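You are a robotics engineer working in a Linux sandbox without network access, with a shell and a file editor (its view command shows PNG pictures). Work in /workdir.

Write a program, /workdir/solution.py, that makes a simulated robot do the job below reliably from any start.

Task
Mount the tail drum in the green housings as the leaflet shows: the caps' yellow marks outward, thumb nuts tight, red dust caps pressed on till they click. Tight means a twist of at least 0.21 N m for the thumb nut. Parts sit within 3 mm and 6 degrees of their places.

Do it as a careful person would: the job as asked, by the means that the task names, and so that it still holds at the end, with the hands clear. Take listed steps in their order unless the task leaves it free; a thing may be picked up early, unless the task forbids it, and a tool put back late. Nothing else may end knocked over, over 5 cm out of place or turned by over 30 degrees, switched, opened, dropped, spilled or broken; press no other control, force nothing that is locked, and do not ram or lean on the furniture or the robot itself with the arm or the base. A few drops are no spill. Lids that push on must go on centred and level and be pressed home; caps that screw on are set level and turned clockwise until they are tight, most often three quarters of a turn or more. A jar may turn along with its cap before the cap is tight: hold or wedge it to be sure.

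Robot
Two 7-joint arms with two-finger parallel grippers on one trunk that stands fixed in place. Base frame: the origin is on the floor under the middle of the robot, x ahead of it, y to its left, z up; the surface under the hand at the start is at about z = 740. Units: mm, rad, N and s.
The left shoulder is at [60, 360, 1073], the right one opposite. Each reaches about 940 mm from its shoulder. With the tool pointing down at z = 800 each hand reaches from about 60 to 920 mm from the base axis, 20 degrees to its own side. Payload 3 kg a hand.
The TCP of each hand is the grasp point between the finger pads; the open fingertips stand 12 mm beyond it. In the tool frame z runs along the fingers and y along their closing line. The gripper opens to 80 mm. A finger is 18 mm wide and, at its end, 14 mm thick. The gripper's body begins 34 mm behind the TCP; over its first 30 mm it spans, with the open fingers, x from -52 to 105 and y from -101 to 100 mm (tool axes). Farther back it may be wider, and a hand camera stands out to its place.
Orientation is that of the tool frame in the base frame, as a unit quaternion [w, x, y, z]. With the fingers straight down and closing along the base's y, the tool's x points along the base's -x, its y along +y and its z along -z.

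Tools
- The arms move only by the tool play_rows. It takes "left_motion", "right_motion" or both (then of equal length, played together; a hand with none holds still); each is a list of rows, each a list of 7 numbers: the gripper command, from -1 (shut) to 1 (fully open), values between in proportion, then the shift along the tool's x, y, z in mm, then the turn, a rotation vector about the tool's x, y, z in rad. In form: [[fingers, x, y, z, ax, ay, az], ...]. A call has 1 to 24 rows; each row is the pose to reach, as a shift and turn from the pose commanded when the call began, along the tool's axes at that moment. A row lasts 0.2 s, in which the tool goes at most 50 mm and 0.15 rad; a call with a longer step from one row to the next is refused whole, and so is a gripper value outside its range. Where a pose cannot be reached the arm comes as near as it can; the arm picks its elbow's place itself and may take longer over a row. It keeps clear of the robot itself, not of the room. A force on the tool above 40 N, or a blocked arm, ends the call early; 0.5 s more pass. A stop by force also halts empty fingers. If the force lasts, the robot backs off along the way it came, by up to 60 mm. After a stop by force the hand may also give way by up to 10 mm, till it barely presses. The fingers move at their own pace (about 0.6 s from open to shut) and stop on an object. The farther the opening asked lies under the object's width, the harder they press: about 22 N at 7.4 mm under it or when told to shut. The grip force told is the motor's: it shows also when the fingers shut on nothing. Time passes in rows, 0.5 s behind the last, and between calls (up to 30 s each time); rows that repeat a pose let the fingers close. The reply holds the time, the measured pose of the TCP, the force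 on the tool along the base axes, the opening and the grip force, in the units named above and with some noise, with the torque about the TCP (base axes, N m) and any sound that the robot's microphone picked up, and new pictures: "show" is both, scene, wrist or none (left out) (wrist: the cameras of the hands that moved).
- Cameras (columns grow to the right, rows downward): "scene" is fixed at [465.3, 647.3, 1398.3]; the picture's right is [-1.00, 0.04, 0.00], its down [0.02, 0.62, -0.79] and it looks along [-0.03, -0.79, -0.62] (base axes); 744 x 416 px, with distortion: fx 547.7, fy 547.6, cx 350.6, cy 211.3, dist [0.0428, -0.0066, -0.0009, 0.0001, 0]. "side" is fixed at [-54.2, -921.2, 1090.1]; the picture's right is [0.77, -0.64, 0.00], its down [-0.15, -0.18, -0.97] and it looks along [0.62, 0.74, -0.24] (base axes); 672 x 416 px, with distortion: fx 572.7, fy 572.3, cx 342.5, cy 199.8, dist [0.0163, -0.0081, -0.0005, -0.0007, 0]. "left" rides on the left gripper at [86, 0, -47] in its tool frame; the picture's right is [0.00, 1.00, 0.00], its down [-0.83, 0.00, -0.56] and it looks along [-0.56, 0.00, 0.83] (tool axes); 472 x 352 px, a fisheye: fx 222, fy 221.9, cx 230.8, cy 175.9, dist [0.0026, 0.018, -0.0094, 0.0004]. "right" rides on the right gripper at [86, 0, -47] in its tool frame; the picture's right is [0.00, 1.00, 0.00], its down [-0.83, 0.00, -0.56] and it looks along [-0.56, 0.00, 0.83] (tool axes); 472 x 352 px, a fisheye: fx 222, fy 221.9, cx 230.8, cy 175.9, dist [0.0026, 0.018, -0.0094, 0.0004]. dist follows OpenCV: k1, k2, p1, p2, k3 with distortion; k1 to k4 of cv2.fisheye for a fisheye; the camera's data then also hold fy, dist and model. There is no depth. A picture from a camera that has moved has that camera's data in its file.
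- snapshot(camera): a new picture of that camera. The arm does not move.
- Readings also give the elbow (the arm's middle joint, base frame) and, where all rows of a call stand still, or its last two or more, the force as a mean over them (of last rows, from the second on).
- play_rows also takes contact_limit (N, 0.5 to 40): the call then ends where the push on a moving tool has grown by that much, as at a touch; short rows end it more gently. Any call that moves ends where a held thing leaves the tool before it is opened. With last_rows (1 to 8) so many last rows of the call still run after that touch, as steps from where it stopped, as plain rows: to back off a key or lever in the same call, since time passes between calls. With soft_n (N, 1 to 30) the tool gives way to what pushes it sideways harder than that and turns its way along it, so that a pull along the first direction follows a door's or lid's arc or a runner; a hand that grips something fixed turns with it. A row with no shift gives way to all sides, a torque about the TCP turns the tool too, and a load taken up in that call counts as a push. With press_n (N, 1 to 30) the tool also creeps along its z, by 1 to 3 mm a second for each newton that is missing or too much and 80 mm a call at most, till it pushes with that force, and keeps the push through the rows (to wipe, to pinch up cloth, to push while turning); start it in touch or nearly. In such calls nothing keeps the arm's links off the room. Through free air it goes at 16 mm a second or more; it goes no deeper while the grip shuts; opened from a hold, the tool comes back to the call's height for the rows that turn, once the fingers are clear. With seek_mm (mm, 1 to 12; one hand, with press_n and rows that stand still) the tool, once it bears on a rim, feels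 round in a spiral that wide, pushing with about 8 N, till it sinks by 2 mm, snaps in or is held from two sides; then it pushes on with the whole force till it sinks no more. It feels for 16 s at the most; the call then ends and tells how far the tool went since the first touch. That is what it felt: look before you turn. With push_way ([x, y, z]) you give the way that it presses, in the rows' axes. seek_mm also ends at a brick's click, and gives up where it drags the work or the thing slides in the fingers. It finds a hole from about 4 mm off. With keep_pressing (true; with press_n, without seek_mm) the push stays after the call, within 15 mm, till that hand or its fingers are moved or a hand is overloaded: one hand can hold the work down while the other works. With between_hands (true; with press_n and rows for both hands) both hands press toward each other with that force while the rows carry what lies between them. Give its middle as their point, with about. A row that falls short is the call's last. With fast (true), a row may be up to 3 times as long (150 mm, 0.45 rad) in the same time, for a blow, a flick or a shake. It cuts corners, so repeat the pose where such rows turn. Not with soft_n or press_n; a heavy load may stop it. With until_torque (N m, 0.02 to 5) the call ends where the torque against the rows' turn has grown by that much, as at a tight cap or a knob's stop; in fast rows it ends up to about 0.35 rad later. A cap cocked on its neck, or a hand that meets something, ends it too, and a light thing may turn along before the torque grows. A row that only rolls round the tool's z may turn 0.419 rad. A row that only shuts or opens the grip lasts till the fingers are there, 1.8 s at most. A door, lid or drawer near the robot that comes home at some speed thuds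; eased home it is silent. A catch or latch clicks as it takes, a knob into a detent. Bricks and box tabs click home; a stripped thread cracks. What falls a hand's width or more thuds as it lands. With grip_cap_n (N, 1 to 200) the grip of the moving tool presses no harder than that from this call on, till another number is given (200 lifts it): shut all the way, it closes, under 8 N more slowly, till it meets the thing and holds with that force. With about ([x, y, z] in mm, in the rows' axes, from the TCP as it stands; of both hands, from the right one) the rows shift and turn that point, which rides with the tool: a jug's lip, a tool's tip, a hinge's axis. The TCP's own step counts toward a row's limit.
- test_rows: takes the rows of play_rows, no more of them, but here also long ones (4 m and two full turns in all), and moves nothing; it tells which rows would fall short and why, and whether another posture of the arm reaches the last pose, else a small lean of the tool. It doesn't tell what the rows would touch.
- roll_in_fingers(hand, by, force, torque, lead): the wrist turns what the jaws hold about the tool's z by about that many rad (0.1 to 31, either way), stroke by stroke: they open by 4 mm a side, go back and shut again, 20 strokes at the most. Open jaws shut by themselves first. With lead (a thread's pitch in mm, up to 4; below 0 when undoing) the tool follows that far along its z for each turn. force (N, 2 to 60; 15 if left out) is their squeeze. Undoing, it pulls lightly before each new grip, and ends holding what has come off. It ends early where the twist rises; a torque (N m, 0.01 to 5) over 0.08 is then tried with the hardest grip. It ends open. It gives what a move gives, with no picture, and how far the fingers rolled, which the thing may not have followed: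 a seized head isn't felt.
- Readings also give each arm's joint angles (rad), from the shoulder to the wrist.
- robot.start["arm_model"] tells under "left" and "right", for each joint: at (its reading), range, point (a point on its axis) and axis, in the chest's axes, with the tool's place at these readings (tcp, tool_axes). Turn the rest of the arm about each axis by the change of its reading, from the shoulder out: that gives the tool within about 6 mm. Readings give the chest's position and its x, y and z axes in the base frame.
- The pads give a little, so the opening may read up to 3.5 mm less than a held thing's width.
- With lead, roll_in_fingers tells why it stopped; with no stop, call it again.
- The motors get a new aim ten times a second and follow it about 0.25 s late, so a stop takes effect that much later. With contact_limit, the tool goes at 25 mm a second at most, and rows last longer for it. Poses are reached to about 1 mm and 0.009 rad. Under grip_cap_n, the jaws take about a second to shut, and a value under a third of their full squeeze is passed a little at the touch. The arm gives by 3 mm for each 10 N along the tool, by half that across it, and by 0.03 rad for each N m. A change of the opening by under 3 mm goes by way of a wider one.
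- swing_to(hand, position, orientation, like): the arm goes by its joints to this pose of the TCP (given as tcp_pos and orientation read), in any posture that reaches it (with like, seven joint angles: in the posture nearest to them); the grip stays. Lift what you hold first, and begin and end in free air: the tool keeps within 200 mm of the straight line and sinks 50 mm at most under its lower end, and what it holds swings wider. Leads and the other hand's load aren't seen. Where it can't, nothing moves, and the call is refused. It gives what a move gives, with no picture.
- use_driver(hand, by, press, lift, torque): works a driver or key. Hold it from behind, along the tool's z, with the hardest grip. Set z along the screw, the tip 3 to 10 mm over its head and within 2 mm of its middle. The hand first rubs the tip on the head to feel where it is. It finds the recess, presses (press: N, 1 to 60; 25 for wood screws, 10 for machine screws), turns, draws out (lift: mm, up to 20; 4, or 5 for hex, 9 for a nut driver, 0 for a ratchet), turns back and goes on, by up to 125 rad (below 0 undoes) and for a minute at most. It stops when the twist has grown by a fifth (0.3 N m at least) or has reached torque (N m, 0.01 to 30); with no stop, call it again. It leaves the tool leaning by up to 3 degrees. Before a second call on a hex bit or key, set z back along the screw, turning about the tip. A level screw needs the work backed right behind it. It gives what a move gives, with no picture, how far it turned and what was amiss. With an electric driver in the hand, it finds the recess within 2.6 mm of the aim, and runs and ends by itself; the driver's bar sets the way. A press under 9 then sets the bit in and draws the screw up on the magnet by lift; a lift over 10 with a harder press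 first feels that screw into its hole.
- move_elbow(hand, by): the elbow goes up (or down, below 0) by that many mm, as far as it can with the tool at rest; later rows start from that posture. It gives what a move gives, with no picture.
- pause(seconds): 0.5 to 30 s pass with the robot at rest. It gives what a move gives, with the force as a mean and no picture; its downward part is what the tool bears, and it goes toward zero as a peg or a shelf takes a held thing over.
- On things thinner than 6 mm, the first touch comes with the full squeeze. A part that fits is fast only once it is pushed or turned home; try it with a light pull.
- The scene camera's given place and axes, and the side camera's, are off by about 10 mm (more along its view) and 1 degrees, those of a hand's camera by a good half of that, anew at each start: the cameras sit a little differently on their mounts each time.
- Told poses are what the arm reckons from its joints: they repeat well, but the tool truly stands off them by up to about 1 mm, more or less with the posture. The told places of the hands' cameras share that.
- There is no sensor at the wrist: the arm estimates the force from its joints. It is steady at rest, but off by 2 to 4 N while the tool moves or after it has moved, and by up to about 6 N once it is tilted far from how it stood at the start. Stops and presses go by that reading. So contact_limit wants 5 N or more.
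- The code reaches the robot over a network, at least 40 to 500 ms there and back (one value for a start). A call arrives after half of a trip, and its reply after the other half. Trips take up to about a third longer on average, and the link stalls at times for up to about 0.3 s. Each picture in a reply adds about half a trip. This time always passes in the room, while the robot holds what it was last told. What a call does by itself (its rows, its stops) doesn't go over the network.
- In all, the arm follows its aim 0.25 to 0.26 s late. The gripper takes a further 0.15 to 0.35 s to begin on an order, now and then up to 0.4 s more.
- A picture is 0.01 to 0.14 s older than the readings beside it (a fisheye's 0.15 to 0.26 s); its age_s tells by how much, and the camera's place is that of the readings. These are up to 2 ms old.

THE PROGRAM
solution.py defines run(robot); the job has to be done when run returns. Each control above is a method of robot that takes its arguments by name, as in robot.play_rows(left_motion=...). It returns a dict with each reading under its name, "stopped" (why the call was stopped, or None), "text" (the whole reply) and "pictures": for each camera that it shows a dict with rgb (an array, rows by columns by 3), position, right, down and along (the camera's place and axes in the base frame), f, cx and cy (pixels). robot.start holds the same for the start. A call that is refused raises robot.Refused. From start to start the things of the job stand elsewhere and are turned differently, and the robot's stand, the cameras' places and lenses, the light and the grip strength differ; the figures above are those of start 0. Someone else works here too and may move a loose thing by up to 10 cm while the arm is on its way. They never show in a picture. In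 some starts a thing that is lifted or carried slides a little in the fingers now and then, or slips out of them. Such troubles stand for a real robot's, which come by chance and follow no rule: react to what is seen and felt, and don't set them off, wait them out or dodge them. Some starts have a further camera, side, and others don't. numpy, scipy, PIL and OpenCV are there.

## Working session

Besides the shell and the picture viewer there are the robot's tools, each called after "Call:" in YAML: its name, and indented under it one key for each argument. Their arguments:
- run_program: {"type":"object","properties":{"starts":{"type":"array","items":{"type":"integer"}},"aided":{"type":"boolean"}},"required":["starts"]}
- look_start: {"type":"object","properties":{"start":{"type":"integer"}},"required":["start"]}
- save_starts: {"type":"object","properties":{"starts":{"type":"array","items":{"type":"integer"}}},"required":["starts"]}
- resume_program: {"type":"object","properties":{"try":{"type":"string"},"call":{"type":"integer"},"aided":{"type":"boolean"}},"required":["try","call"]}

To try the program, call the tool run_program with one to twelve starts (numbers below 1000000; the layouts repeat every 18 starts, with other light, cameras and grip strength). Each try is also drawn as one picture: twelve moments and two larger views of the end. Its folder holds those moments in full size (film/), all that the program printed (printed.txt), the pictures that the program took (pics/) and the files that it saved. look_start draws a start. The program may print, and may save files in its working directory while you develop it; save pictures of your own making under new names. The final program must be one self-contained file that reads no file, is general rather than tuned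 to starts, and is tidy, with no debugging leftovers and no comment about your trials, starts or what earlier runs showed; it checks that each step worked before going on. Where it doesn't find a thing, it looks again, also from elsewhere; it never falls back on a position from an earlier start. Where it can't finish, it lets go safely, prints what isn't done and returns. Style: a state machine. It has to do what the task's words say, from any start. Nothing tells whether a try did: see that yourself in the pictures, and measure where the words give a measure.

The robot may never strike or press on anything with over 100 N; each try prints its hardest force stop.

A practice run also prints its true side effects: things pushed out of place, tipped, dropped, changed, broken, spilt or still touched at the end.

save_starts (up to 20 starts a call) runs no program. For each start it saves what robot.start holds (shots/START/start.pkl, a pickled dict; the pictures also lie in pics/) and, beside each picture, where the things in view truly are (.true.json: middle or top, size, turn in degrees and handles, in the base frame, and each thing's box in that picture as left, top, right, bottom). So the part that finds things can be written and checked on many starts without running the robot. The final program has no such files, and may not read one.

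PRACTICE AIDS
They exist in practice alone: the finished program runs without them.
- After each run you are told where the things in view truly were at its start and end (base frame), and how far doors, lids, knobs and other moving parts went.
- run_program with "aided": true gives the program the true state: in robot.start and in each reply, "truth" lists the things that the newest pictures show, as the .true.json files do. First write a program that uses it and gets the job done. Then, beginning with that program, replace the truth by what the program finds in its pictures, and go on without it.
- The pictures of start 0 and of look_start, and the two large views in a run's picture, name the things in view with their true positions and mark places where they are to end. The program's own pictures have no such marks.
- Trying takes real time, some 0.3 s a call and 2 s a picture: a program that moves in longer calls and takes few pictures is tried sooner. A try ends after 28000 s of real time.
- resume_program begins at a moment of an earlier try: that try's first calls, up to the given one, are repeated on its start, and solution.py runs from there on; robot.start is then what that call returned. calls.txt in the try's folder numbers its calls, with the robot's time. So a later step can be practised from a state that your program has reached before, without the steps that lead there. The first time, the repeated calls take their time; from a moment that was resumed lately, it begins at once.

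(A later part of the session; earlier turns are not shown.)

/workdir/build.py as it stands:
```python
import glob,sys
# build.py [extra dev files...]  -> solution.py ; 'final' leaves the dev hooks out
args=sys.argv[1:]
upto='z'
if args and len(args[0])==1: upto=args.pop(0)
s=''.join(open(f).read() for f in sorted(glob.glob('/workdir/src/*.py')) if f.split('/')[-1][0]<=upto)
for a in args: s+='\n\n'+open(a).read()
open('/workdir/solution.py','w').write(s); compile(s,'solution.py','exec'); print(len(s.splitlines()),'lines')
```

```bash
cd /workdir && python build.py && cat src/f_arm.py src/j_mount.py
```

```text
2152 lines


# ---------------------------------------------------------------- the arms

DOWN = np.diag([-1.0, 1.0, -1.0])
CRUISE = BENCH + 170        # height of the tool between places
HOVER = 70.0                # how far back from a grasp the hand looks at it
PLAY = 4.5                  # between an open finger and what it is to take
TOUCH = 7.0                 # the push that counts as a touch, in N
FULL_STRETCH, CRAMPED = 716.0, 178.0    # the limits of the way from the shoulder to the wrist
UPRIGHT_POSTURE = [0.0, -0.2, 0.0, 2.4, 0.0, 1.0, -0.5]
HAND_BODY = np.vstack([hand_shape(40.0).cloud[::23], CAMERA_BODY.cloud[::11], Shape().cylinder(50, -230, -110).cloud[::47]])


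class Trouble(Exception):
    """A step did not work out."""


def down(yaw, pitch=0.0, roll=0.0):
    """A tool pointing down; with no yaw its camera is on the robot's side."""
    return turn(yaw * EZ) @ turn(pitch * EY) @ turn(roll * EX) @ DOWN


def between(start, goal, step=45.0, angle=0.14):
    """Poses on the straight way to the goal, one for each row."""
    shift, spin = goal.p - start.p, rotvec_of(goal.R @ start.R.T)
    count = int(max(norm(shift) / step, norm(spin) / angle)) + 1
    return [start.nudged(np.concatenate([shift, spin]) * k / count) for k in range(1, count + 1)]


class Link:
    """The line to the robot, and its latest reply."""

    def __init__(self, robot):
        self.robot, self.reply, self.sounds = robot, robot.start, ""
        self.arms, self.leaflet = [Arm(self, side) for side in HANDS], None

    @property
    def snapped(self):
        return "snap" in self.sounds or "click" in self.sounds

    def ask(self, control, **arguments):
        try:
            return getattr(self.robot, control)(**arguments)
        except self.robot.Refused as refusal:
            raise Trouble(f"the robot refused a call: {refusal}") from None

    def call(self, control, **arguments):
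        self.reply = self.ask(control, **arguments)
        self.sounds += " ".join(line for line in self.reply["text"].splitlines() if line.startswith("heard"))
        return self.reply

    def play(self, paths, look=False, **options):
        """Takes each arm through its poses, together; gives the arms' views at the end if asked."""
        count = max(map(len, paths.values())) + 2 * look
        paths = {arm: path + path[-1:] * (count - len(path)) for arm, path in paths.items()}
        origins = {arm: arm.pose for arm in paths}
        for first in range(0, count, 24):
            motions = {f"{arm.side}_motion": arm.rows(origins[arm], path[first:first + 24])
                       for arm, path in paths.items()}
            show = {"show": "wrist"} if look and first + 24 >= count else {}
            self.call("play_rows", **motions, **show, **options)
            for arm in self.arms:
                arm.mind_load()
            if self.reply["stopped"] and not options:
                raise Trouble(f"a move was {self.reply['stopped']}")
            if self.reply["stopped"]:
                break
            origins = {arm: path[first:first + 24][-1] for arm, path in paths.items()}
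        return [arm.look() for arm in paths] if look else None


class Arm:
    """One arm with its gripper and camera."""

    def __init__(self, link, side):
        self.link, self.side = link, side
        self.sign = 1 if side == "left" else -1
        chest = Pose(link.reply["chest position"], np.array(link.reply["chest axes"]).T)
        self.shoulder = chest([60, 360 * self.sign, 0])
        self.home = Pose([380, 450 * self.sign, BENCH + 270], down(-20 * DEG * self.sign))
        self.grip, self.held, self.held_width, self.ready_to_mount = 1.0, None, 0.0, False
        self.mounts, self.camera_error = [], Pose()
        self.sighting = None, None

    def reading(self, name):
        return self.link.reply[f"{self.side}_{name}"]

    @property
    def told(self):
        return Pose(self.reading("tcp_pos"), Rotation.from_quat(np.roll(self.reading("orientation"), -1)).as_matrix())

    @property
    def pose(self):
        """The tool's pose; a picture's camera pose tells it more steadily than the joints do."""
        reply, view = self.sighting
        return view.tool if reply is self.link.reply else self.told

    @property
    def width(self):
        return self.reading("gripper_width")

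    @property
    def mount(self):
        """The camera's told pose in the tool's axes."""
        turns = Rotation.from_matrix([mount.R for mount in self.mounts])
        return Pose(np.mean([mount.p for mount in self.mounts], 0), turns.mean().as_matrix())

    def look(self):
        """The view from where the hand is now."""
        reply = self.link.reply
        if self.sighting[0] is not reply:
            pictures = reply.get("pictures") or {}
            if self.side not in pictures:
                pictures = self.link.ask("snapshot", camera=self.side)["pictures"]
            view = View(pictures[self.side])
            if len(self.mounts) < 24:
                self.mounts.append(self.told.inv @ view.told)
            view.pose, view.tool = view.told @ self.camera_error, view.told @ self.mount.inv
            view.screens = [(hand_shape(self.width), view.tool)]
            if self.held:
                view.screens.append((self.held.shape, view.tool @ self.held.pose))
            self.sighting = reply, view
        return self.sighting[1]

    def rows(self, origin, poses):
        steps = [origin.inv @ pose for pose in poses]
        return [[float(x) for x in (self.grip, *step.p, *rotvec_of(step.R))] for step in steps]

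    def spare_yaw(self, tool):
        """The tool's yaw, counted from the middle of the range that the wrist has at this place."""
        return wrap(heading(-tool.R[:, 0]) - heading(tool.p - self.shoulder) + self.sign * 45 * DEG)

    def wrist(self, tool):
        """Where the wrist must be for this tool pose, as seen from the shoulder."""
        flange = tool([0, 0, -207]) - self.shoulder
        return flange - 88 * unit(flange - flange @ tool.axis * tool.axis)

    def stretch(self, tool):
        return norm(self.wrist(tool))

    def elbow_room(self, tool):
        return norm(self.wrist(tool)[:2])

    def reaches(self, tool):
        return self.stretch(tool) < FULL_STRETCH and self.elbow_room(tool) > CRAMPED and abs(self.spare_yaw(tool)) < 155 * DEG

    def strain(self, tool):
        """A cost for a grasp near an end of the arm's reach or its wrist's range, the other arm or the leaflet."""
        poses = [tool, tool @ Pose(-HOVER * EZ)]
        if not all(map(self.reaches, poses)):
            return np.inf
        from_other_shoulder = norm((self.wrist(tool) + 720 * self.sign * EY)[:2])
        return (3 * ramp(max(map(self.stretch, poses)), 670, FULL_STRETCH)
                + 3 * ramp(min(map(self.elbow_room, poses)), 220, CRAMPED) + (self.spare_yaw(tool) / 2) ** 2
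                + 4 * ramp(-self.sign * poses[1].p[1], 180, 330) + 6 * ramp(from_other_shoulder, 260, 200)
                + max(0, 12 - self.leaflet_gap(poses)))

    def nearest(self, tool):
        """This tool pose, drawn toward the shoulder or away from it until it is within easy reach."""
        outward = 5 * unit((tool.p - self.shoulder) * [1, 1, 0])
        while self.stretch(tool) > FULL_STRETCH - 20:
            tool = tool.shifted(-outward)
        while self.elbow_room(tool) < CRAMPED + 50:
            tool = tool.shifted(outward)
        return tool

    def way(self, start, goal, step=45.0):
        """Poses on a straight line to the goal, turning the way round that the wrist allows."""
        yaws = [heading(-tool.R[:, 0]) for tool in (start, goal)]
        wound = self.sign * (self.reading("joint angles")[6] + 45 * DEG)
        swing = (self.spare_yaw(goal) - wound - wrap(self.spare_yaw(start) - wound)
                 + wrap(heading(goal.p - self.shoulder) - heading(start.p - self.shoulder)))
        first, last = (turn(-yaw * EZ) @ tool.R for yaw, tool in zip(yaws, (start, goal)))
        lean = rotvec_of(last @ first.T)
        count = int(max(norm(goal.p - start.p) / step, (abs(swing) + norm(lean)) / 0.14)) + 1
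        return [Pose(start.p + (goal.p - start.p) * share, turn((yaws[0] + swing * share) * EZ) @ turn(lean * share) @ first)
                for share in np.arange(1, count + 1) / count]

    def leaflet_gap(self, tools):
        """How near the hand comes to the leaflet in these poses."""
        leaflet = self.link.leaflet
        return min(LEAFLET.gap((leaflet.inv @ tool)(HAND_BODY)).min() for tool in tools) if leaflet else np.inf

    def route(self, goal, height=CRUISE, step=45.0):
        """Poses that go up to a safe height, across and down to the goal; higher if the leaflet is in the way."""
        start = self.pose
        for top in height + np.array([0, 40, 80, 120]):
            rise, above = (tool.shifted(EZ * max(0, top - tool.p[2])) for tool in (start, goal))
            across = self.way(rise, above, step)
            if self.leaflet_gap(across) > min(20, self.leaflet_gap([rise, above]) - 3):
                break
        return between(start, rise, step) * int(top > start.p[2]) + across + between(above, goal, step) * int(top > goal.p[2])

    def can_go(self, path):
        """Whether the robot finds this way clear of its joints' ends and of itself."""
        rows = self.rows(self.pose, path[::-(len(path) // 24 + 1)][::-1])
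        return "every row is in reach" in self.link.ask("test_rows", **{f"{self.side}_motion": rows})["text"]

    def swing(self, goal, posture):
        """Goes to the goal by the joints and ends in about this posture, if the robot finds a way."""
        orientation = np.roll(Rotation.from_matrix(goal.R).as_quat(), 1)
        with suppress(Trouble):
            self.link.call("swing_to", hand=self.side, position=goal.p.tolist(), orientation=orientation.tolist(),
                           like=[float(angle) for angle in posture])
        self.mind_load()

    def unwind(self):
        """Sets the elbow upright again, up in free air, once the first and third joints have crept round."""
        joints = self.reading("joint angles")
        if abs(joints[0] - joints[2]) > 1.1 and self.pose.axis[2] < -0.85 and not self.holds("drum"):
            self.rise(CRUISE + 50)
            self.swing(self.pose, [*UPRIGHT_POSTURE[:6], joints[6]])

    def plan(self, goal, height=CRUISE, step=45.0, onward=()):
        """A route that the arm can follow, if need be from a fresh posture at home, or None."""
        self.unwind()
        while True:
            for top in (height, height - 35):
                path = self.route(goal, top, step)
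                if self.can_go(path + list(onward)):
                    return path
            if self.holds("drum") or self.pose.near(self.home, 5, 3):
                return None
            self.play(self.route(self.home, min(height, max(self.pose.p[2], height - 35))))
            self.swing(self.home, UPRIGHT_POSTURE)
            if not self.pose.near(self.home, 5, 3):
                return None

    def play(self, path, look=False, **options):
        views = self.link.play({self: path}, look, **options)
        return views[0] if look else None

    def move(self, goal, step=45.0, look=False, **options):
        return self.play(between(self.pose, goal, step), look, **options)

    def travel(self, goal, height=CRUISE, look=False, step=45.0):
        view = self.play(self.plan(goal, height, step) or self.route(goal, height, step), look)
        if not self.pose.near(goal, 10, 6):
            raise Trouble(f"the {self.side} hand did not get to where it was sent")
        return view

    def rise(self, height=CRUISE):
        """Lifts the tool straight up out of the work."""
        if self.pose.p[2] < height - 5:
            self.move(self.pose.shifted((height - self.pose.p[2]) * EZ), step=25)

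    def feel(self, goal, force=TOUCH, look=False, slack=3.0):
        """Moves slowly to the goal, but no farther than to a push of this force.

        The force is only estimated, so a stop well short of the goal counts when it comes twice at the same place.
        """
        left = np.inf
        while True:
            view = self.move(goal, 5, look, contact_limit=force)
            was, left = left, norm(goal.p - self.pose.p)
            if not self.link.reply["stopped"] or left < slack or was - left < 1.5:
                return view
            self.move(self.pose.shifted(3 * unit(self.pose.p - goal.p)))

    def set_opening(self, opening):
        self.grip = float(np.clip(opening / 40 - 1, -1, 1))

    def fingers(self, opening, look=False):
        """Opens or shuts the fingers with the tool at rest."""
        self.set_opening(opening)
        return self.play([self.pose] * 2, look)

    def holds(self, kind):
        return bool(self.held) and self.held.kind == kind

    def take_up(self, part, to_mount):
        """Notes that the fingers hold this part; its pose is in the tool's axes."""
        self.held, self.held_width, self.ready_to_mount = part, self.width, to_mount

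    def let_go(self, play=PLAY):
        self.held = None
        self.fingers(self.width + 1 + 2 * play)

    def mind_load(self):
        if self.held and self.width < self.held_width - 4:
            kind, self.held = self.held.kind, None
            with suppress(Trouble):
                self.fingers(self.held_width + 2 * PLAY)
            raise Trouble(f"the {kind} slipped out of the fingers")

    def check_hold(self, view, screens=()):
        """The held part's pose in the tool's axes as this view shows it, allowing for a slide in the fingers.

        One picture tells little about depth, so a small part is taken to slide only toward the fingertips.
        """
        held, tool = self.held, view.tool
        view.screens = view.screens[:1]
        best = fit(held.shape, tool @ held.pose, [view], [0.4, 0.6, 0.4, 0.1, 0.5, 0.1], tool.R, screens, (3, 2, 1.5, 1.5))
        if best.support < 0.85 * held.merit:
            spread = [2.5 if max(SIZES[held.kind]) > 30 else 0.3, 0.6, 2.5, 0.1, 5, 0.1]
            guesses = [tool @ held.pose.nudged(np.array([0, 0, drop, 0, tilt * DEG, 0]))
                       for drop in (-3, 0, 3, 6, 9) for tilt in (0, -8, 8, -16, 16)]
            slid = max((fit(held.shape, guess, [view], spread, tool.R, screens) for guess in guesses),
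                       key=lambda result: result.support)
            if slid.support > best.support + 0.1:
                best, held.pose = slid, tool.inv @ slid.pose
            held.merit = max(best.support, 0.5)
        view.screens.append((held.shape, best.pose))
        return tool.inv @ best.pose


# ---------------------------------------------------------------- work on the base

ALONG_AXIS = Pose.along((0, 0, 0), EY).R
SEAT_Y = {"drum": 0.0, "shaft": 0.0, "spacer": 51.0, "bearing": 71.0, "disc": GROOVE_Y}
QUARTERS = np.arange(4) * np.pi / 2
NUT_PITCH, NUT_GRIP = 1.25, 13.0    # per turn; the TCP's height over a nut that is being turned
THREAD_START = 7.7                  # a nut's height over its seat when it first meets the thread
TIGHT = 0.21                        # N m


@dataclass(frozen=True)
class Seat:
    """A part's place on the base; side is 1 for the left housing, stud is 1 for the far stud."""
    kind: str
    side: int = 0
    stud: int = 0

    def __str__(self):
        return " ".join(filter(None, [("", "left", "right")[self.side], ("", "far", "near")[self.stud], self.kind]))

    @property
    def pose(self):
        """In the base's axes."""
        if self.kind == "cap":
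            return Pose([0, self.side * HOUSING_Y, 0], turn((self.side < 0) * np.pi * EZ))
        if self.kind == "nut":
            return Pose([self.stud * STUD_X, self.side * HOUSING_Y, FLANGE + SIZES["nut"][1]])
        if self.kind == "dust cap":
            return Pose([0, self.side * HOUSING_Y, NIPPLE_TOP - 2.3])
        return Pose([0, self.side * SEAT_Y[self.kind], 0], ALONG_AXIS)


class Site:
    """One arm's work at one place on the base, guided by the base as that arm's camera sees it."""

    def __init__(self, hands, arm, place, yaws):
        self.bench, self.arm, self.place = hands.bench, arm, place
        self.views, self.held = [], arm.held and arm.held.pose
        self.bench.level_base()
        tools = [Pose(self.target.p + 30 * EZ, self.bench.base.R @ down(yaw)) for yaw in yaws]
        self.R = min(tools, key=arm.strain).R
        hands.make_way(arm, self.target.p)

    @property
    def target(self):
        return self.bench.base @ self.place

    def tool(self, height):
        """The tool's pose that has the held part, or else the TCP, this far over the place."""
        target = self.target.shifted(height * EZ)
        if not self.arm.held:
            return Pose(target.p, self.R)
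        if self.arm.held.kind == "cap":
            return target @ self.held.inv
        axis = self.R @ self.held.axis
        R = turn_between(axis * np.sign(axis @ target.axis), target.axis) @ self.R
        return Pose(target.p - R @ self.held.p, R)

    def look_at(self, height, carried=lambda view: []):
        """Goes to this height over the place, and renews the base's pose and the held part's."""
        arm, bench, goal = self.arm, self.bench, self.tool(height)
        near = arm.pose.near(goal.shifted((arm.pose.p - goal.p)[2] * EZ), 20, 12)
        view = arm.move(goal, step=20, look=True) if near else arm.travel(goal, look=True, step=35)
        if arm.held:
            self.held = arm.check_hold(view, carried(view))
        view.screens += carried(view)
        self.views = self.views[-1:] + [view]
        for views, reaches in ((self.views, (5, 4, 3, 2, 1.5, 1.5)), ([view], (14, 11, 8, 6, 4, 3, 2, 1.5))):
            seen = fit(BASE, bench.base, views, [reaches[0] / 2] * 2 + [1.5, 0.3, 0.3, reaches[0] / 8],
                       screens=bench.on_seats(), reaches=reaches)
            if seen.support > 0.38:
                bench.base, self.views = seen.pose, views
                return
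        raise Trouble("the base is not seen where it was")

    def line_up(self, height):
        """Settles exactly over the place at this height."""
        for _ in range(3):
            goal = self.tool(height)
            if norm((self.arm.pose.p - goal.p)[:2]) < 0.3:
                break
            self.arm.move(goal, step=10)

    def height(self):
        """How far the held part is over its place."""
        return ((self.arm.pose @ self.held).p - self.target.p)[2]

    def lower(self, enough, force=10.0, deepest=-3.0):
        """Lowers the held part until it bears, and feels round for the way in if that is too high."""
        arm = self.arm
        arm.feel(self.tool(deepest), force, slack=enough - deepest)
        if self.height() > enough:
            arm.play([arm.pose] * 2, press_n=force, seek_mm=3)
        if self.height() > enough:
            stuck = self.height()
            self.leave()
            raise Trouble(f"the {arm.held.kind} stopped {stuck:.0f} mm over its seat")

    def leave(self):
        self.arm.move(self.arm.pose.shifted(60 * EZ), step=15)

    def find(self, seat, spread, shift=(0, 0, 0)):
        """How far a part is off its seat in the latest view, along the base's axes; None if it is not there."""
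        base = self.bench.base
        seen = fit(SHAPES[seat.kind], base @ seat.pose.shifted(shift), self.views[-1:], spread, base.R,
                   self.bench.on_seats(but=seat) + [(BASE, base)])
        return base.inv(seen.pose.p) - seat.pose.p if seen.support > 0.4 else None

    def confirm(self, seat, height, spread, within=3.0):
        """Looks whether a part sits on its seat, and notes it as mounted."""
        for extra in (0, 25, -12):
            self.look_at(height + extra)
            off = self.find(seat, spread)
            if off is not None and norm(off) < within:
                self.bench.mounted.add(seat)
                return
        raise Trouble(f"the {seat} is not seen on its seat")


def seat_drum(hands, stack):
    """Lowers the drum with its bearings into the housings."""
    arm = stack.holder
    stack.feeder.travel(stack.feeder.home, arm.pose.p[2] - 10)
    between_lips = (stack.rings["bearing", NEAR] + stack.rings["bearing", FAR]) / 2
    site = Site(hands, arm, Seat("drum").pose.shifted(arm.sign * between_lips * EY), [-arm.sign * np.pi / 2])
    arm.travel(site.tool(150), arm.pose.p[2], step=30)
    for height in (80, 28):
        site.look_at(height, lambda view: stack.pieces(stack.drum_pose(view), "drum"))
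    site.line_up(25)
    site.lower(2.5)
    arm.let_go()
    site.leave()
    hands.bench.mounted |= {Seat("shaft")} | {Seat(kind, side) for kind in RINGS for side in (-1, 1)}


def confirm_drum(hands, arm):
    site = Site(hands, arm, Seat("drum").pose, [-arm.sign * np.pi / 2])
    site.confirm(Seat("drum"), 70, [0.5, 3, 2, 1, 0.01, 1], within=6)


def push_bearing(hands, arm, side):
    """Pushes a bearing, and the shaft's end with it, in against the housing's lip to clear the groove."""
    seat = Seat("bearing", side)
    site = Site(hands, arm, Pose([0, side * (SHAFT_END + FINGER_SIDE), 7.5]), [-side * np.pi / 2, side * np.pi / 2][:1 + (arm.sign != side)])
    arm.set_opening(0)
    site.look_at(55)
    for force in (12, 16, 20):
        outward = side * hands.bench.base.R[:, 1]
        beside = 14 * outward
        arm.move(site.tool(30).shifted(beside), step=15)
        arm.feel(site.tool(0).shifted(beside))
        arm.feel(site.tool(0).shifted(-2 * outward), force, slack=5)
        short = (arm.pose.p - site.target.p) @ outward
        arm.move(arm.pose.shifted(5 * outward))
        site.look_at(55)
        off = site.find(seat, [0.3, 3, 0.3, 0.3, 0.3, 0.3], shift=side * EY)
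        if off is not None and (side * off[1] < 1.2 or (side * off[1] < 2.5 and short < 0.8)):
            return
    raise Trouble(f"the {seat} does not go in against its lip")


def mount_disc(hands, arm, seat):
    """Sets the disc into its groove until the fingers meet the bearing, and lets it settle."""
    site = Site(hands, arm, seat.pose, [0, np.pi])
    for height in (85, 48):
        site.look_at(height)
    site.line_up(46)
    site.lower(10, TOUCH, deepest=2)
    arm.let_go(2.5)
    site.leave()
    site.confirm(seat, 70, [1, 1, 3, 2, 0.01, 2])


def mount_cap(hands, arm, seat):
    """Lowers the cap over both studs, its yellow marks outward."""
    site = Site(hands, arm, seat.pose, [0, np.pi])
    for height in (85, STUD_TOP + 7):
        site.look_at(height)
    site.line_up(STUD_TOP + 4)
    site.lower(2.5)
    arm.let_go(3)
    site.leave()
    site.confirm(seat, 90, [1, 1, 2, 2, 2, 2])
    if marks_outward(site.target, site.views[-1:]).R[:, 1] @ site.target.R[:, 1] < 0:
        hands.bench.mounted.remove(seat)
        raise Trouble(f"the marks of the {seat} face inward")


def start_nut(hands, arm, seat):
    """Sets the nut on its stud, down to where the thread begins."""
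    site = Site(hands, arm, seat.pose, QUARTERS)
    for height in (65, 23):
        site.look_at(height)
    site.line_up(19)
    site.lower(THREAD_START + 3, 8)
    arm.let_go()
    hands.bench.mounted.add(seat)


def tighten_nut(hands, arm, seat):
    """Runs a nut down and turns it until the wrist feels more than the twist that is asked for.

    The fingers begin across their former grip, which squares a nut that has tipped between them.
    """
    bench = hands.bench
    across = heading(bench.base.R.T @ arm.pose.R[:, 1])
    site = Site(hands, arm, seat.pose, [across, across + np.pi])
    arm.set_opening(42)
    site.look_at(THREAD_START + NUT_GRIP + 12)

    def nut_offset(expected):
        site.views = [arm.look()]
        found = [site.find(seat, [1, 1, 2.5, 2, 2, 0.01], shift=height * EZ) for height in (THREAD_START, 3.5, 0)]
        return np.median([off for off in found if off is not None] or [expected * EZ], 0)

    def reach_round(off):
        centre = bench.base(seat.pose.p + off * [1, 1, 0]) + (NUT_GRIP + np.clip(off[2], 0, 4)) * EZ
        arm.feel(Pose(centre, down(heading(-arm.pose.R[:, 0]))))

    def roll(by, torque):
        """Turns the nut; gives the twist that it was felt to bear, or zero."""
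        reply = hands.link.call("roll_in_fingers", hand=arm.side, by=float(by), force=60, torque=torque, lead=NUT_PITCH)
        arm.set_opening(2 * (SIZES["nut"][0] + PLAY))
        stopped = reply["stopped"] or ""
        slipped = re.search(r"at about ([\d.]+) N m", stopped)
        return torque if "torque asked" in stopped else float(slipped[1]) if slipped else 0.0

    off = nut_offset(THREAD_START)
    reach_round(off)
    arm.fingers(0)
    if arm.width < SIZES["nut"][0] + 6:
        bench.mounted.remove(seat)
        arm.fingers(42)
        raise Trouble(f"the {seat} is not on its stud")
    for _ in range(7):
        twist = roll(min(31, 2 * np.pi * max(off[2], 0) / NUT_PITCH + 4), TIGHT + 0.05)
        off = nut_offset(max(off[2] - 3.3, 0))
        if twist > TIGHT + 0.01 and off[2] < 2:
            roll(1.2, 2 * TIGHT)
            site.leave()
            return
        reach_round(off)
    site.leave()
    raise Trouble(f"the {seat} does not come tight")


def mount_dust_cap(hands, arm, seat):
    """Presses the dust cap onto the nipple until it snaps."""
    site = Site(hands, arm, seat.pose, QUARTERS)
    for height in (60, 20):
        site.look_at(height)
    site.line_up(15)
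    hands.link.sounds = ""
    site.lower(4, 12)
    if not hands.link.snapped:
        arm.feel(site.tool(-8), 20, slack=10)
    if not hands.link.snapped and site.height() > 1:
        site.leave()
        raise Trouble(f"the {seat} did not click")
    arm.let_go()
    site.leave()
    site.confirm(seat, 40, [1, 1, 3, 2, 2, 0.01])
```

```bash
cd /workdir && cat src/g_bench.py src/h_hands.py
```

```text
# ---------------------------------------------------------------- what lies on the bench, and how to take it

TRAY_FLOOR = 4.0
CLUTTER_HEIGHT = 60.0       # what is assumed of things on the bench that belong to other jobs
RINGS = ("spacer", "bearing")
# How far over a part's origin the TCP may be, the best first: across a lying part, by its faces, round an upright one.
ACROSS = {"drum": (2, 6), "shaft": (2, 6), "spacer": (1, 7), "bearing": (0, 5.5)}
BY_FACES = {"spacer": (4, 13), "bearing": (8, 19), "disc": (26,)}
UPRIGHT = {"spacer": (10,), "bearing": (0,), "disc": (0,), "cap": (28, 32), "nut": (8.5, 12), "dust cap": (6, 11)}
# The cardboard trays look like the bench. Each runs from under its part toward the robot's left.
TRAYS = {
    "shaft": Shape().box([-26, -95, 0], [26, 210, TRAY_FLOOR]).box([-24, -66, 0], [24, -50, 30])
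    .box([-24, 50, 0], [24, 66, 30]).box([-26, 125, 0], [26, 195, 30]),
    "disc": Shape().box([-28, -12, 0], [28, 122, TRAY_FLOOR]).box([-20, -9, 0], [20, 9, 32])
    .box([-20, 36, 0], [20, 58, 30]).box([-15, 90, 0], [15, 112, 24]),
}


@lru_cache
def hand_points(opening):
    """Points on the fingers and on the underside of the hand."""
    cloud = np.vstack([hand_shape(opening).cloud, CAMERA_BODY.cloud])
    return cloud[cloud[:, 2] > -34.5][::2]


@dataclass
class Grasp:
    """A way to take a part: the tool's pose, the part's width between the pads, and how awkward it is."""
    arm: Arm
    part: Part
    tool: Pose
    width: float
    cost: float
    to_mount: bool

    @property
    def opening(self):
        return min(80.0, self.width + 2 * PLAY)


def holds(part, to_mount):
    """Tool poses for a part, with its width and a small cost; only some hold it as it has to be mounted."""
    kind, (radius, half) = part.kind, SIZES[part.kind]
    pitches = [(0, 0)] + [(pitch * DEG, 0) for pitch in (-22, -12, 12, 22)]
    leans, opposite, ways = pitches[:1] if to_mount else pitches, np.array([0, np.pi]), []
    if kind == "cap":
        ways.append((heading(part.pose.R[:, 0]) + opposite, 2 * half, UPRIGHT[kind], leans))
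    elif part.upright:
        ways.append((np.arange(0, 360, 15) * DEG, 2 * radius, UPRIGHT[kind], leans))
    else:
        yaws = heading(part.pose.axis) + opposite
        if kind in ACROSS:
            ways.append((yaws, 2 * radius, ACROSS[kind], leans + [(0, roll * DEG) for roll in (-20, -10, 10, 20)]))
        if kind == "disc" or (kind in BY_FACES and not to_mount):
            ways.append((yaws + np.pi / 2, 2 * half, BY_FACES[kind], pitches))
    floor = min(part.pose(part.shape.cloud)[:, 2].min(), BENCH + TRAY_FLOOR)
    for yaws, width, heights, leans in ways:
        for yaw, height, (pitch, roll) in itertools.product(yaws, heights, leans):
            R = down(yaw, pitch, roll)
            tool = Pose(part.pose.p - height * (R if kind == "disc" else down(yaw, 0, roll))[:, 2], R)
            dip = max(floor, BENCH) + 2.5 - tool(hand_points(width + 2 * PLAY))[:, 2].min()
            if dip <= 0 or not roll:
                cost = 0.15 * (height - heights[0]) + 2 * abs(pitch) + 2 * abs(roll) + max(dip - 8, 0)
                yield tool.shifted(max(dip, 0) * EZ), width, cost


class Bench:
    """The base, the parts that are mounted on it, and the loose things round it."""

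    def __init__(self, base):
        self.base = base
        self.mounted = set()        # the seats that are filled
        self.loose, self.trays, self.views, self.leaflet, self.clutter = [], [], [], None, None
        self.failed = []            # arms and tool poses with which a part could not be taken

    def level_base(self):
        self.base = Pose([*self.base.p[:2], BENCH + AXIS_HEIGHT], turn(heading(self.base.R[:, 0]) * EZ))

    def lying(self, kind):
        return [part for part in self.loose if part.kind == kind]

    def on_seats(self, but=None):
        return [(SHAPES[seat.kind], self.base @ seat.pose) for seat in self.mounted if seat != but]

    def on_base(self, spot):
        return bool((np.abs(self.base.inv(spot)[:2]) < [70, 115]).all())

    def take_stock(self, views, wanted):
        """Finds loose parts anew; wanted tells the kinds, and how many of each there should be."""
        self.views = (list(views) + self.views)[:8]
        others = [part for part in self.loose if part.kind not in wanted]
        middle = self.base.p[:2] - [20, 0]
        found = distinct(others + [part for kind in wanted if wanted[kind] > 0
                                   for part in find_parts(kind, views, middle, (335, 500), self.on_base)])
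        found = [part for kind in wanted for part in
                 [part for part in found if part.kind == kind and part.merit > 0.12][:wanted[kind]]]
        for part in found:
            self.note_tray(part)
        self.loose = others + [self.settled(part, views) for part in found]
        self.note_clutter()

    def settled(self, part, views):
        """The part as it fits best on the bench or, if it is close to one, on a tray's floor."""
        foot, near = part.pose.p * [1, 1, 0] + BENCH * EZ, best_views(views, part.pose.p)
        if not near or part.kind in ("drum", *TRAYS) or all(tray.gap(place.inv(foot)) > 15 for tray, place in self.trays):
            return part
        ray = near[0].pose.p - part.pose.p
        raised = appraise(part.kind, part.pose.shifted(TRAY_FLOOR * ray / ray[2]), near)
        return raised if raised.merit > part.merit else part

    def remember(self, views):
        """Keeps the latest close views beside those of the survey."""
        self.views = self.views[:8] + (self.views[8:] + views)[-6:]

    def find_again(self, part, views):
        """The part as found within a hand's breadth of where it was, or None."""
        self.remember(views)
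        others = [other for other in self.loose if other is not part]
        found = [self.settled(seen, views) for seen in find_parts(part.kind, views, part.pose.p[:2], (150, 150), self.on_base)
                 if all(norm(seen.pose.p - other.pose.p) > 10 for other in others)]
        return max((seen for seen in found if seen.merit > 0.2), key=lambda seen: seen.merit, default=None)

    def note_tray(self, part):
        if part.kind in TRAYS and part.pose.p[2] > BENCH + 20:
            leftward = heading(part.pose.axis * np.sign(part.pose.axis[1]))
            place = Pose([*part.pose.p[:2], BENCH], turn((leftward - np.pi / 2) * EZ))
            self.trays = [tray for tray in self.trays if norm(tray[1].p - place.p) > 30] + [(TRAYS[part.kind], place)]

    def note_clutter(self):
        """Maps what else stands on the bench: the places amid the wood behind which no picture shows any."""
        grid = floor_grid(self.base.p[:2], (330, 690))[::2, ::2] + 45 * EZ
        free = np.max([sample(view.bare_wood, view.project(grid)) for view in self.views], 0) > 0.5
        patches = ndimage.label(free)[0]
        top = ndimage.binary_closing(patches == np.bincount(patches[free], minlength=1).argmax(), np.ones((15, 15)))
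        spots = grid[ndimage.binary_opening(top & ~free)]
        if self.leaflet:
            spots = spots[LEAFLET.gap(self.leaflet.inv(spots)) > 90]
        self.clutter = None
        self.clutter = cKDTree(spots[self.room(spots) > 42, :2])

    def room(self, points, but=()):
        """How far each point is from the nearest known thing, up to 60 mm."""
        gaps = np.full(len(points), 60.0)
        if self.clutter is not None:
            beside = self.clutter.query(points[:, :2], distance_upper_bound=70)[0] - 8
            gaps = np.minimum(gaps, np.maximum(beside, points[:, 2] - BENCH - CLUTTER_HEIGHT))
        loose = [(part.shape, part.pose) for part in self.loose if part not in but]
        fixed = [(BASE, self.base)] + [(LEAFLET, self.leaflet)] * bool(self.leaflet)
        for shape, pose in fixed + self.on_seats() + self.trays + loose:
            local = pose.inv(points)
            near = ((local > shape.bounds[0] - 60) & (local < shape.bounds[1] + 60)).all(1)
            gaps[near] = np.minimum(gaps[near], shape.gap(local[near]))
        return gaps

    def misses(self, arm, tool):
        """A cost for the failed tries that had this hand about where this tool pose has it."""
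        return sum(2.5 * (other.near(tool, 20, 8) + other.near(tool, 20, 35)) for who, other in self.failed if who is arm)

    def awkwardness(self, arm, tool, opening, but=()):
        """Zero for a tool pose with room and reach to spare, above 5 where the hand would touch something."""
        strain = arm.strain(tool)
        return strain if np.isinf(strain) else strain + max(0, 6 - self.room(tool(hand_points(opening)), but).min())

    def grasps(self, parts, arms, to_mount=True, gone=()):
        """All the ways for these arms to take one of these parts, the best first, as if some things were gone."""
        grasps = [Grasp(arm, part, *hold, to_mount) for part in parts for arm in arms for hold in holds(part, to_mount)]
        for grasp in grasps:
            grasp.cost += (self.awkwardness(grasp.arm, grasp.tool, grasp.opening, [grasp.part, *gone])
                           + self.misses(grasp.arm, grasp.tool) + 0.7 * arms.index(grasp.arm))
        return sorted((grasp for grasp in grasps if np.isfinite(grasp.cost)), key=lambda grasp: grasp.cost)

    def free_spots(self, radius, arms):
        """Places of bare bench for a thing of this radius that all these arms reach, the best for the last arm first."""
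        spots = floor_grid(self.base.p[:2] - [50, 0], (210, 400))[::4, ::4].reshape(-1, 3)
        spots = spots[[all(250 < arm.stretch(Pose(spot + 20 * EZ, DOWN)) < 680 and arm.sign * spot[1] > -260 for arm in arms)
                       for spot in spots]]
        ring = np.array([level(angle) * (radius + out) for angle in np.arange(12) * 30 * DEG for out in (-10, 10, 25)])
        wood = plan_view(self.views, spots[:, None] + ring, ["wood"])[0].mean(1)
        score = (np.minimum(self.room(spots + 2 * EZ) - radius, 30) + 0.4 * self.room(spots + 70 * EZ)
                 + 60 * wood - 0.05 * np.abs(spots[:, 1] - self.base.p[1] - 240 * arms[-1].sign))
        return spots[np.argsort(-score)]


# ---------------------------------------------------------------- taking things and putting them down

GOOD_SIGHT = 0.3            # the merit of a part that is surely seen
AWKWARD = 4.5


class Hands:
    """Both arms at the bench: they look round, take parts and carry them over to each other."""

    def __init__(self, robot):
        self.link = Link(robot)
        self.arms, self.bench = self.link.arms, None

    def other(self, arm):
        return self.arms[arm is self.arms[0]]

    def look_from(self, poses):
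        """Takes both arms to these poses, or as near as they reach, and gives their views."""
        return self.link.play({arm: arm.route(arm.nearest(pose), CRUISE - 40) for arm, pose in zip(self.arms, poses)}, True)

    def locate_base(self):
        views = []
        for x, y in ((480, 230), (620, 330), (380, 160)):
            views += self.look_from([Pose([x, arm.sign * y, BENCH + 280], down(0, 10 * DEG)) for arm in self.arms])
            base = find_base(views)
            if base:
                return base.pose
        raise Trouble("the base with the green housings is not in sight")

    def calibrate(self, base):
        """Finds how each camera sits on its hand, from looks at the wood on either side of the base."""
        stops = ((50, 18, 50, -45), (50, 0, -50, 45), (-20, 15, -35, -60), (-20, 0, 35, 60),
                 (-95, 18, -65, 0), (-95, 0, 65, 0), (-165, 15, 0, 65), (-165, 0, 0, -65))
        pending = list(self.arms)
        for ahead, aside in ((-110, 240), (-20, 270)):
            centres = [np.array([*(base.p[:2] + [ahead, arm.sign * aside]), BENCH + 135]) for arm in self.arms]
            views = [self.look_from([Pose(centre + [dx, arm.sign * dy, 0], down(arm.sign * yaw * DEG, pitch * DEG))
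                                     for arm, centre in zip(self.arms, centres)]) for yaw, pitch, dx, dy in stops]
            for arm, own, centre in zip(self.arms, zip(*views), centres):
                error = mount_error(own, centre) if arm in pending else None
                if error:
                    arm.camera_error = error
                    pending.remove(arm)
            if not pending:
                return
        raise Trouble("the hand cameras could not be calibrated")

    def look_round(self, arms, wanted, round_number=0):
        """Looks over the bench from above, each round from other places, and finds the base and these parts."""
        views, shift = [], (0, 45, -45)[round_number % 3]
        for arm in arms:
            arm.unwind()
        for ahead, sideways in ((-130, 115), (60, 115), (60, -115), (-130, -115)):
            poses = {arm: Pose([*(self.bench.base.p[:2] + [ahead + shift, 235 * arm.sign + sideways]), BENCH + 260],
                               down(0, 15 * DEG)) for arm in arms}
            if len(arms) == 1:
                self.make_way(arms[0], poses[arms[0]].p)
            views += self.link.play({arm: arm.route(arm.nearest(pose)) for arm, pose in poses.items()}, True)
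        base = find_base(views)
        if base and base.support > 0.3:
            self.bench.base = base.pose
        self.bench.leaflet = self.link.leaflet = find_leaflet(views, self.bench.base) or self.bench.leaflet
        self.bench.take_stock(views, wanted)

    def make_way(self, arm, spot):
        """Takes the other arm out of the way of work at this spot."""
        other = self.other(arm)
        if other.holds("drum"):
            wanted = other.sign * (spot[1] - other.pose.p[1]) + 240
            if wanted > 10:
                other.move(other.pose.shifted(other.sign * wanted * EY), step=30)
        else:
            aside = other.home.shifted(other.sign * max(0, other.sign * (spot[1] - other.home.p[1]) + 350) * EY)
            if norm(other.pose.p - aside.p) > 20:
                other.travel(aside)

    def stand_clear(self):
        """Lifts the hands and takes them to their own sides, first the one that is at work."""
        for arm in sorted(self.arms, key=lambda arm: arm.sign * arm.pose.p[1]):
            arm.rise()
            if not arm.holds("drum") and arm.sign * arm.pose.p[1] < 200:
                arm.travel(arm.home)

    def sight(self, arm, part, view):
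        """Renews the part's pose from a close view, seeking round about if it has been moved."""
        seen = max((appraise(part.kind, part.pose, [view], off) for off in (3, 5)), key=lambda seen: seen.merit)
        if seen.merit < GOOD_SIGHT:
            spot = part.pose.p * [1, 1, 0] + (BENCH + 190) * EZ
            yaw = heading(spot - arm.shoulder)
            views = [arm.travel(arm.nearest(Pose(spot + 40 * side * level(yaw + np.pi / 2), down(yaw, 10 * DEG))), look=True)
                     for side in (-1, 1)]
            seen = self.bench.find_again(part, views + [view])
        if seen is None:
            self.bench.loose.remove(part)
            raise Trouble(f"a {part.kind} is not where it was")
        part.pose, part.merit = seen.pose, seen.merit

    def pick(self, grasp):
        """Takes the part and lifts it; False if it has to be tried in another way."""
        arm, part, expected = grasp.arm, grasp.part, grasp.part.pose
        self.make_way(arm, grasp.tool.p)
        arm.set_opening(grasp.opening)
        path = arm.plan(grasp.tool @ Pose(-HOVER * EZ), onward=[grasp.tool])
        if path is None:
            self.bench.failed.append((arm, grasp.tool))
            return False
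        first = arm.play(path, look=True)
        self.bench.remember([first])
        self.sight(arm, part, first)
        change = part.pose @ expected.inv
        if arm.look() is not first or not part.pose.near(expected, 8, 12):
            return False
        tool = change @ grasp.tool
        arm.move(tool @ Pose(-(HOVER - 5) * EZ))
        second = arm.feel(tool, look=True)
        spread = [1.5, 1.5, 0.6, 0.5, 0.5, 0.01 if part.round else 2]
        lying = fit(part.shape, part.pose, [first, second], spread).pose
        in_place = fit(part.shape, lying, [second], spread, reaches=(2, 1.5)).support > 0.25
        if in_place and norm(arm.pose.p - tool.p) < 3.5:
            arm.fingers(0)
            if abs(arm.width - grasp.width + 1) < 3:
                self.bench.loose.remove(part)
                arm.take_up(Part(part.kind, between_pads(second.tool.inv @ lying)), grasp.to_mount)
                arm.move(arm.pose.shifted(30 * EZ), step=10)
                return True
            arm.fingers(grasp.opening)
        self.bench.failed.append((arm, tool))
        arm.move(tool @ Pose(-HOVER * EZ), step=20)
        return False

    def best_grasp(self, kind, parts, takers, gone=()):
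        """A grasp to mount one of these parts, or else one to move it if it lies badly for the takers."""
        grasps = self.bench.grasps(parts, takers, gone=gone)[:1]
        if not grasps or grasps[0].cost > AWKWARD:
            free = [arm for arm in self.arms if not arm.held]
            grasps += self.bench.grasps(parts, free, to_mount=False)[:1]
        if not grasps:
            raise Trouble(f"no {kind} is seen within reach")
        return min(grasps, key=lambda grasp: grasp.cost - 2 * grasp.to_mount)

    def bring_near(self, part, taker, gone):
        """Moves a part to a free place if the taker cannot take it well where it lies once some things are gone."""
        for _ in range(6):
            grasp = self.best_grasp(part.kind, [part], [taker], gone)
            if grasp.to_mount:
                return
            if self.pick(grasp):
                self.put_down(grasp.arm, taker)
                return
        raise Trouble(f"a {part.kind} could not be moved")

    def fetch(self, kind, takers, suits=lambda part: True):
        """Has one of these arms take a part of this kind as it has to be mounted, and gives that arm."""
        for _ in range(10):
            for arm in self.arms:
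                if arm.holds(kind) and arm in takers and arm.ready_to_mount:
                    return arm
                if arm.held and not (arm.holds("drum") and arm.ready_to_mount):
                    self.put_down(arm, takers[0])
            self.pick(self.best_grasp(kind, list(filter(suits, self.bench.lying(kind))), takers))
        raise Trouble(f"no {kind} could be taken")

    def put_down(self, arm, taker):
        """Sets what the arm holds on bare bench, where and as the taker can take it well."""
        kind, bench = arm.held.kind, self.bench

        def cost(tool):
            part = Part(kind, tool @ arm.held.pose)
            later = [0] if part.round else [grasp.cost for grasp in bench.grasps([part], [taker])]
            return bench.awkwardness(arm, tool, min(80.0, round(arm.width + 12))) + min(later + [10])

        spots = bench.free_spots(SHAFT_END if kind == "drum" else max(SIZES[kind]), [arm, taker])
        for tolerated in (1, 2, 3, 4, 6, 10):
            spot, spots = spots[0], spots[np.linalg.norm(spots - spots[0], axis=1) > 50]
            tool = min((resting_tool(arm.held, spot, yaw) for yaw in np.arange(0, 360, 30) * DEG), key=cost)
            if cost(tool) > 1 + tolerated:
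                continue
            self.make_way(arm, tool.p)
            view = arm.travel(tool.shifted(HOVER * EZ), look=True, step=30)
            held = arm.check_hold(view)
            below = view.project(spot + SIZES[kind][0] * np.pad(FAN, ((0, 0), (0, 1))))
            if sample(view.clear - view.bare_wood, below).mean() < 0.4:
                lowest = (tool @ held)(arm.held.shape.cloud)[:, 2].min()
                tool = tool.shifted((BENCH - lowest - 0.3) * EZ)
                arm.move(tool.shifted(12 * EZ), step=20)
                arm.feel(tool)
                bench.loose.append(Part(kind, arm.pose @ held))
                arm.let_go()
                arm.move(arm.pose @ Pose(-HOVER * EZ), step=15)
                return
        raise Trouble(f"there is no room to set the {kind} down")


def resting_tool(held, spot, yaw):
    """The tool's pose, pointing about down and turned by this yaw, in which what it holds rests level on the spot."""
    axis = DOWN @ held.pose.axis
    flat = np.sign(axis[2]) * EZ if held.upright else unit(axis * [1, 1, 0])
    R = turn(yaw * EZ) @ turn_between(axis, flat) @ DOWN
    below = (Pose(R=R) @ held.pose)(held.shape.cloud)[:, 2].min()
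    return Pose(spot - R @ held.pose.p * [1, 1, 0] - below * EZ, R)


def between_pads(pose):
    """A part's pose in the tool's axes once the pads have centred and squared it."""
    square = max(pose.R.T, key=lambda axis: abs(axis[1]))
    if abs(pose.axis[1]) < 0.5 and abs(square[1]) < 0.98:
        spin = turn_between(pose.axis, unit(pose.axis * [1, 0, 1]))
    else:
        spin = turn_between(square, np.sign(square[1]) * EY)
    return Pose(pose.p * [1, 0, 1], spin @ pose.R)
```

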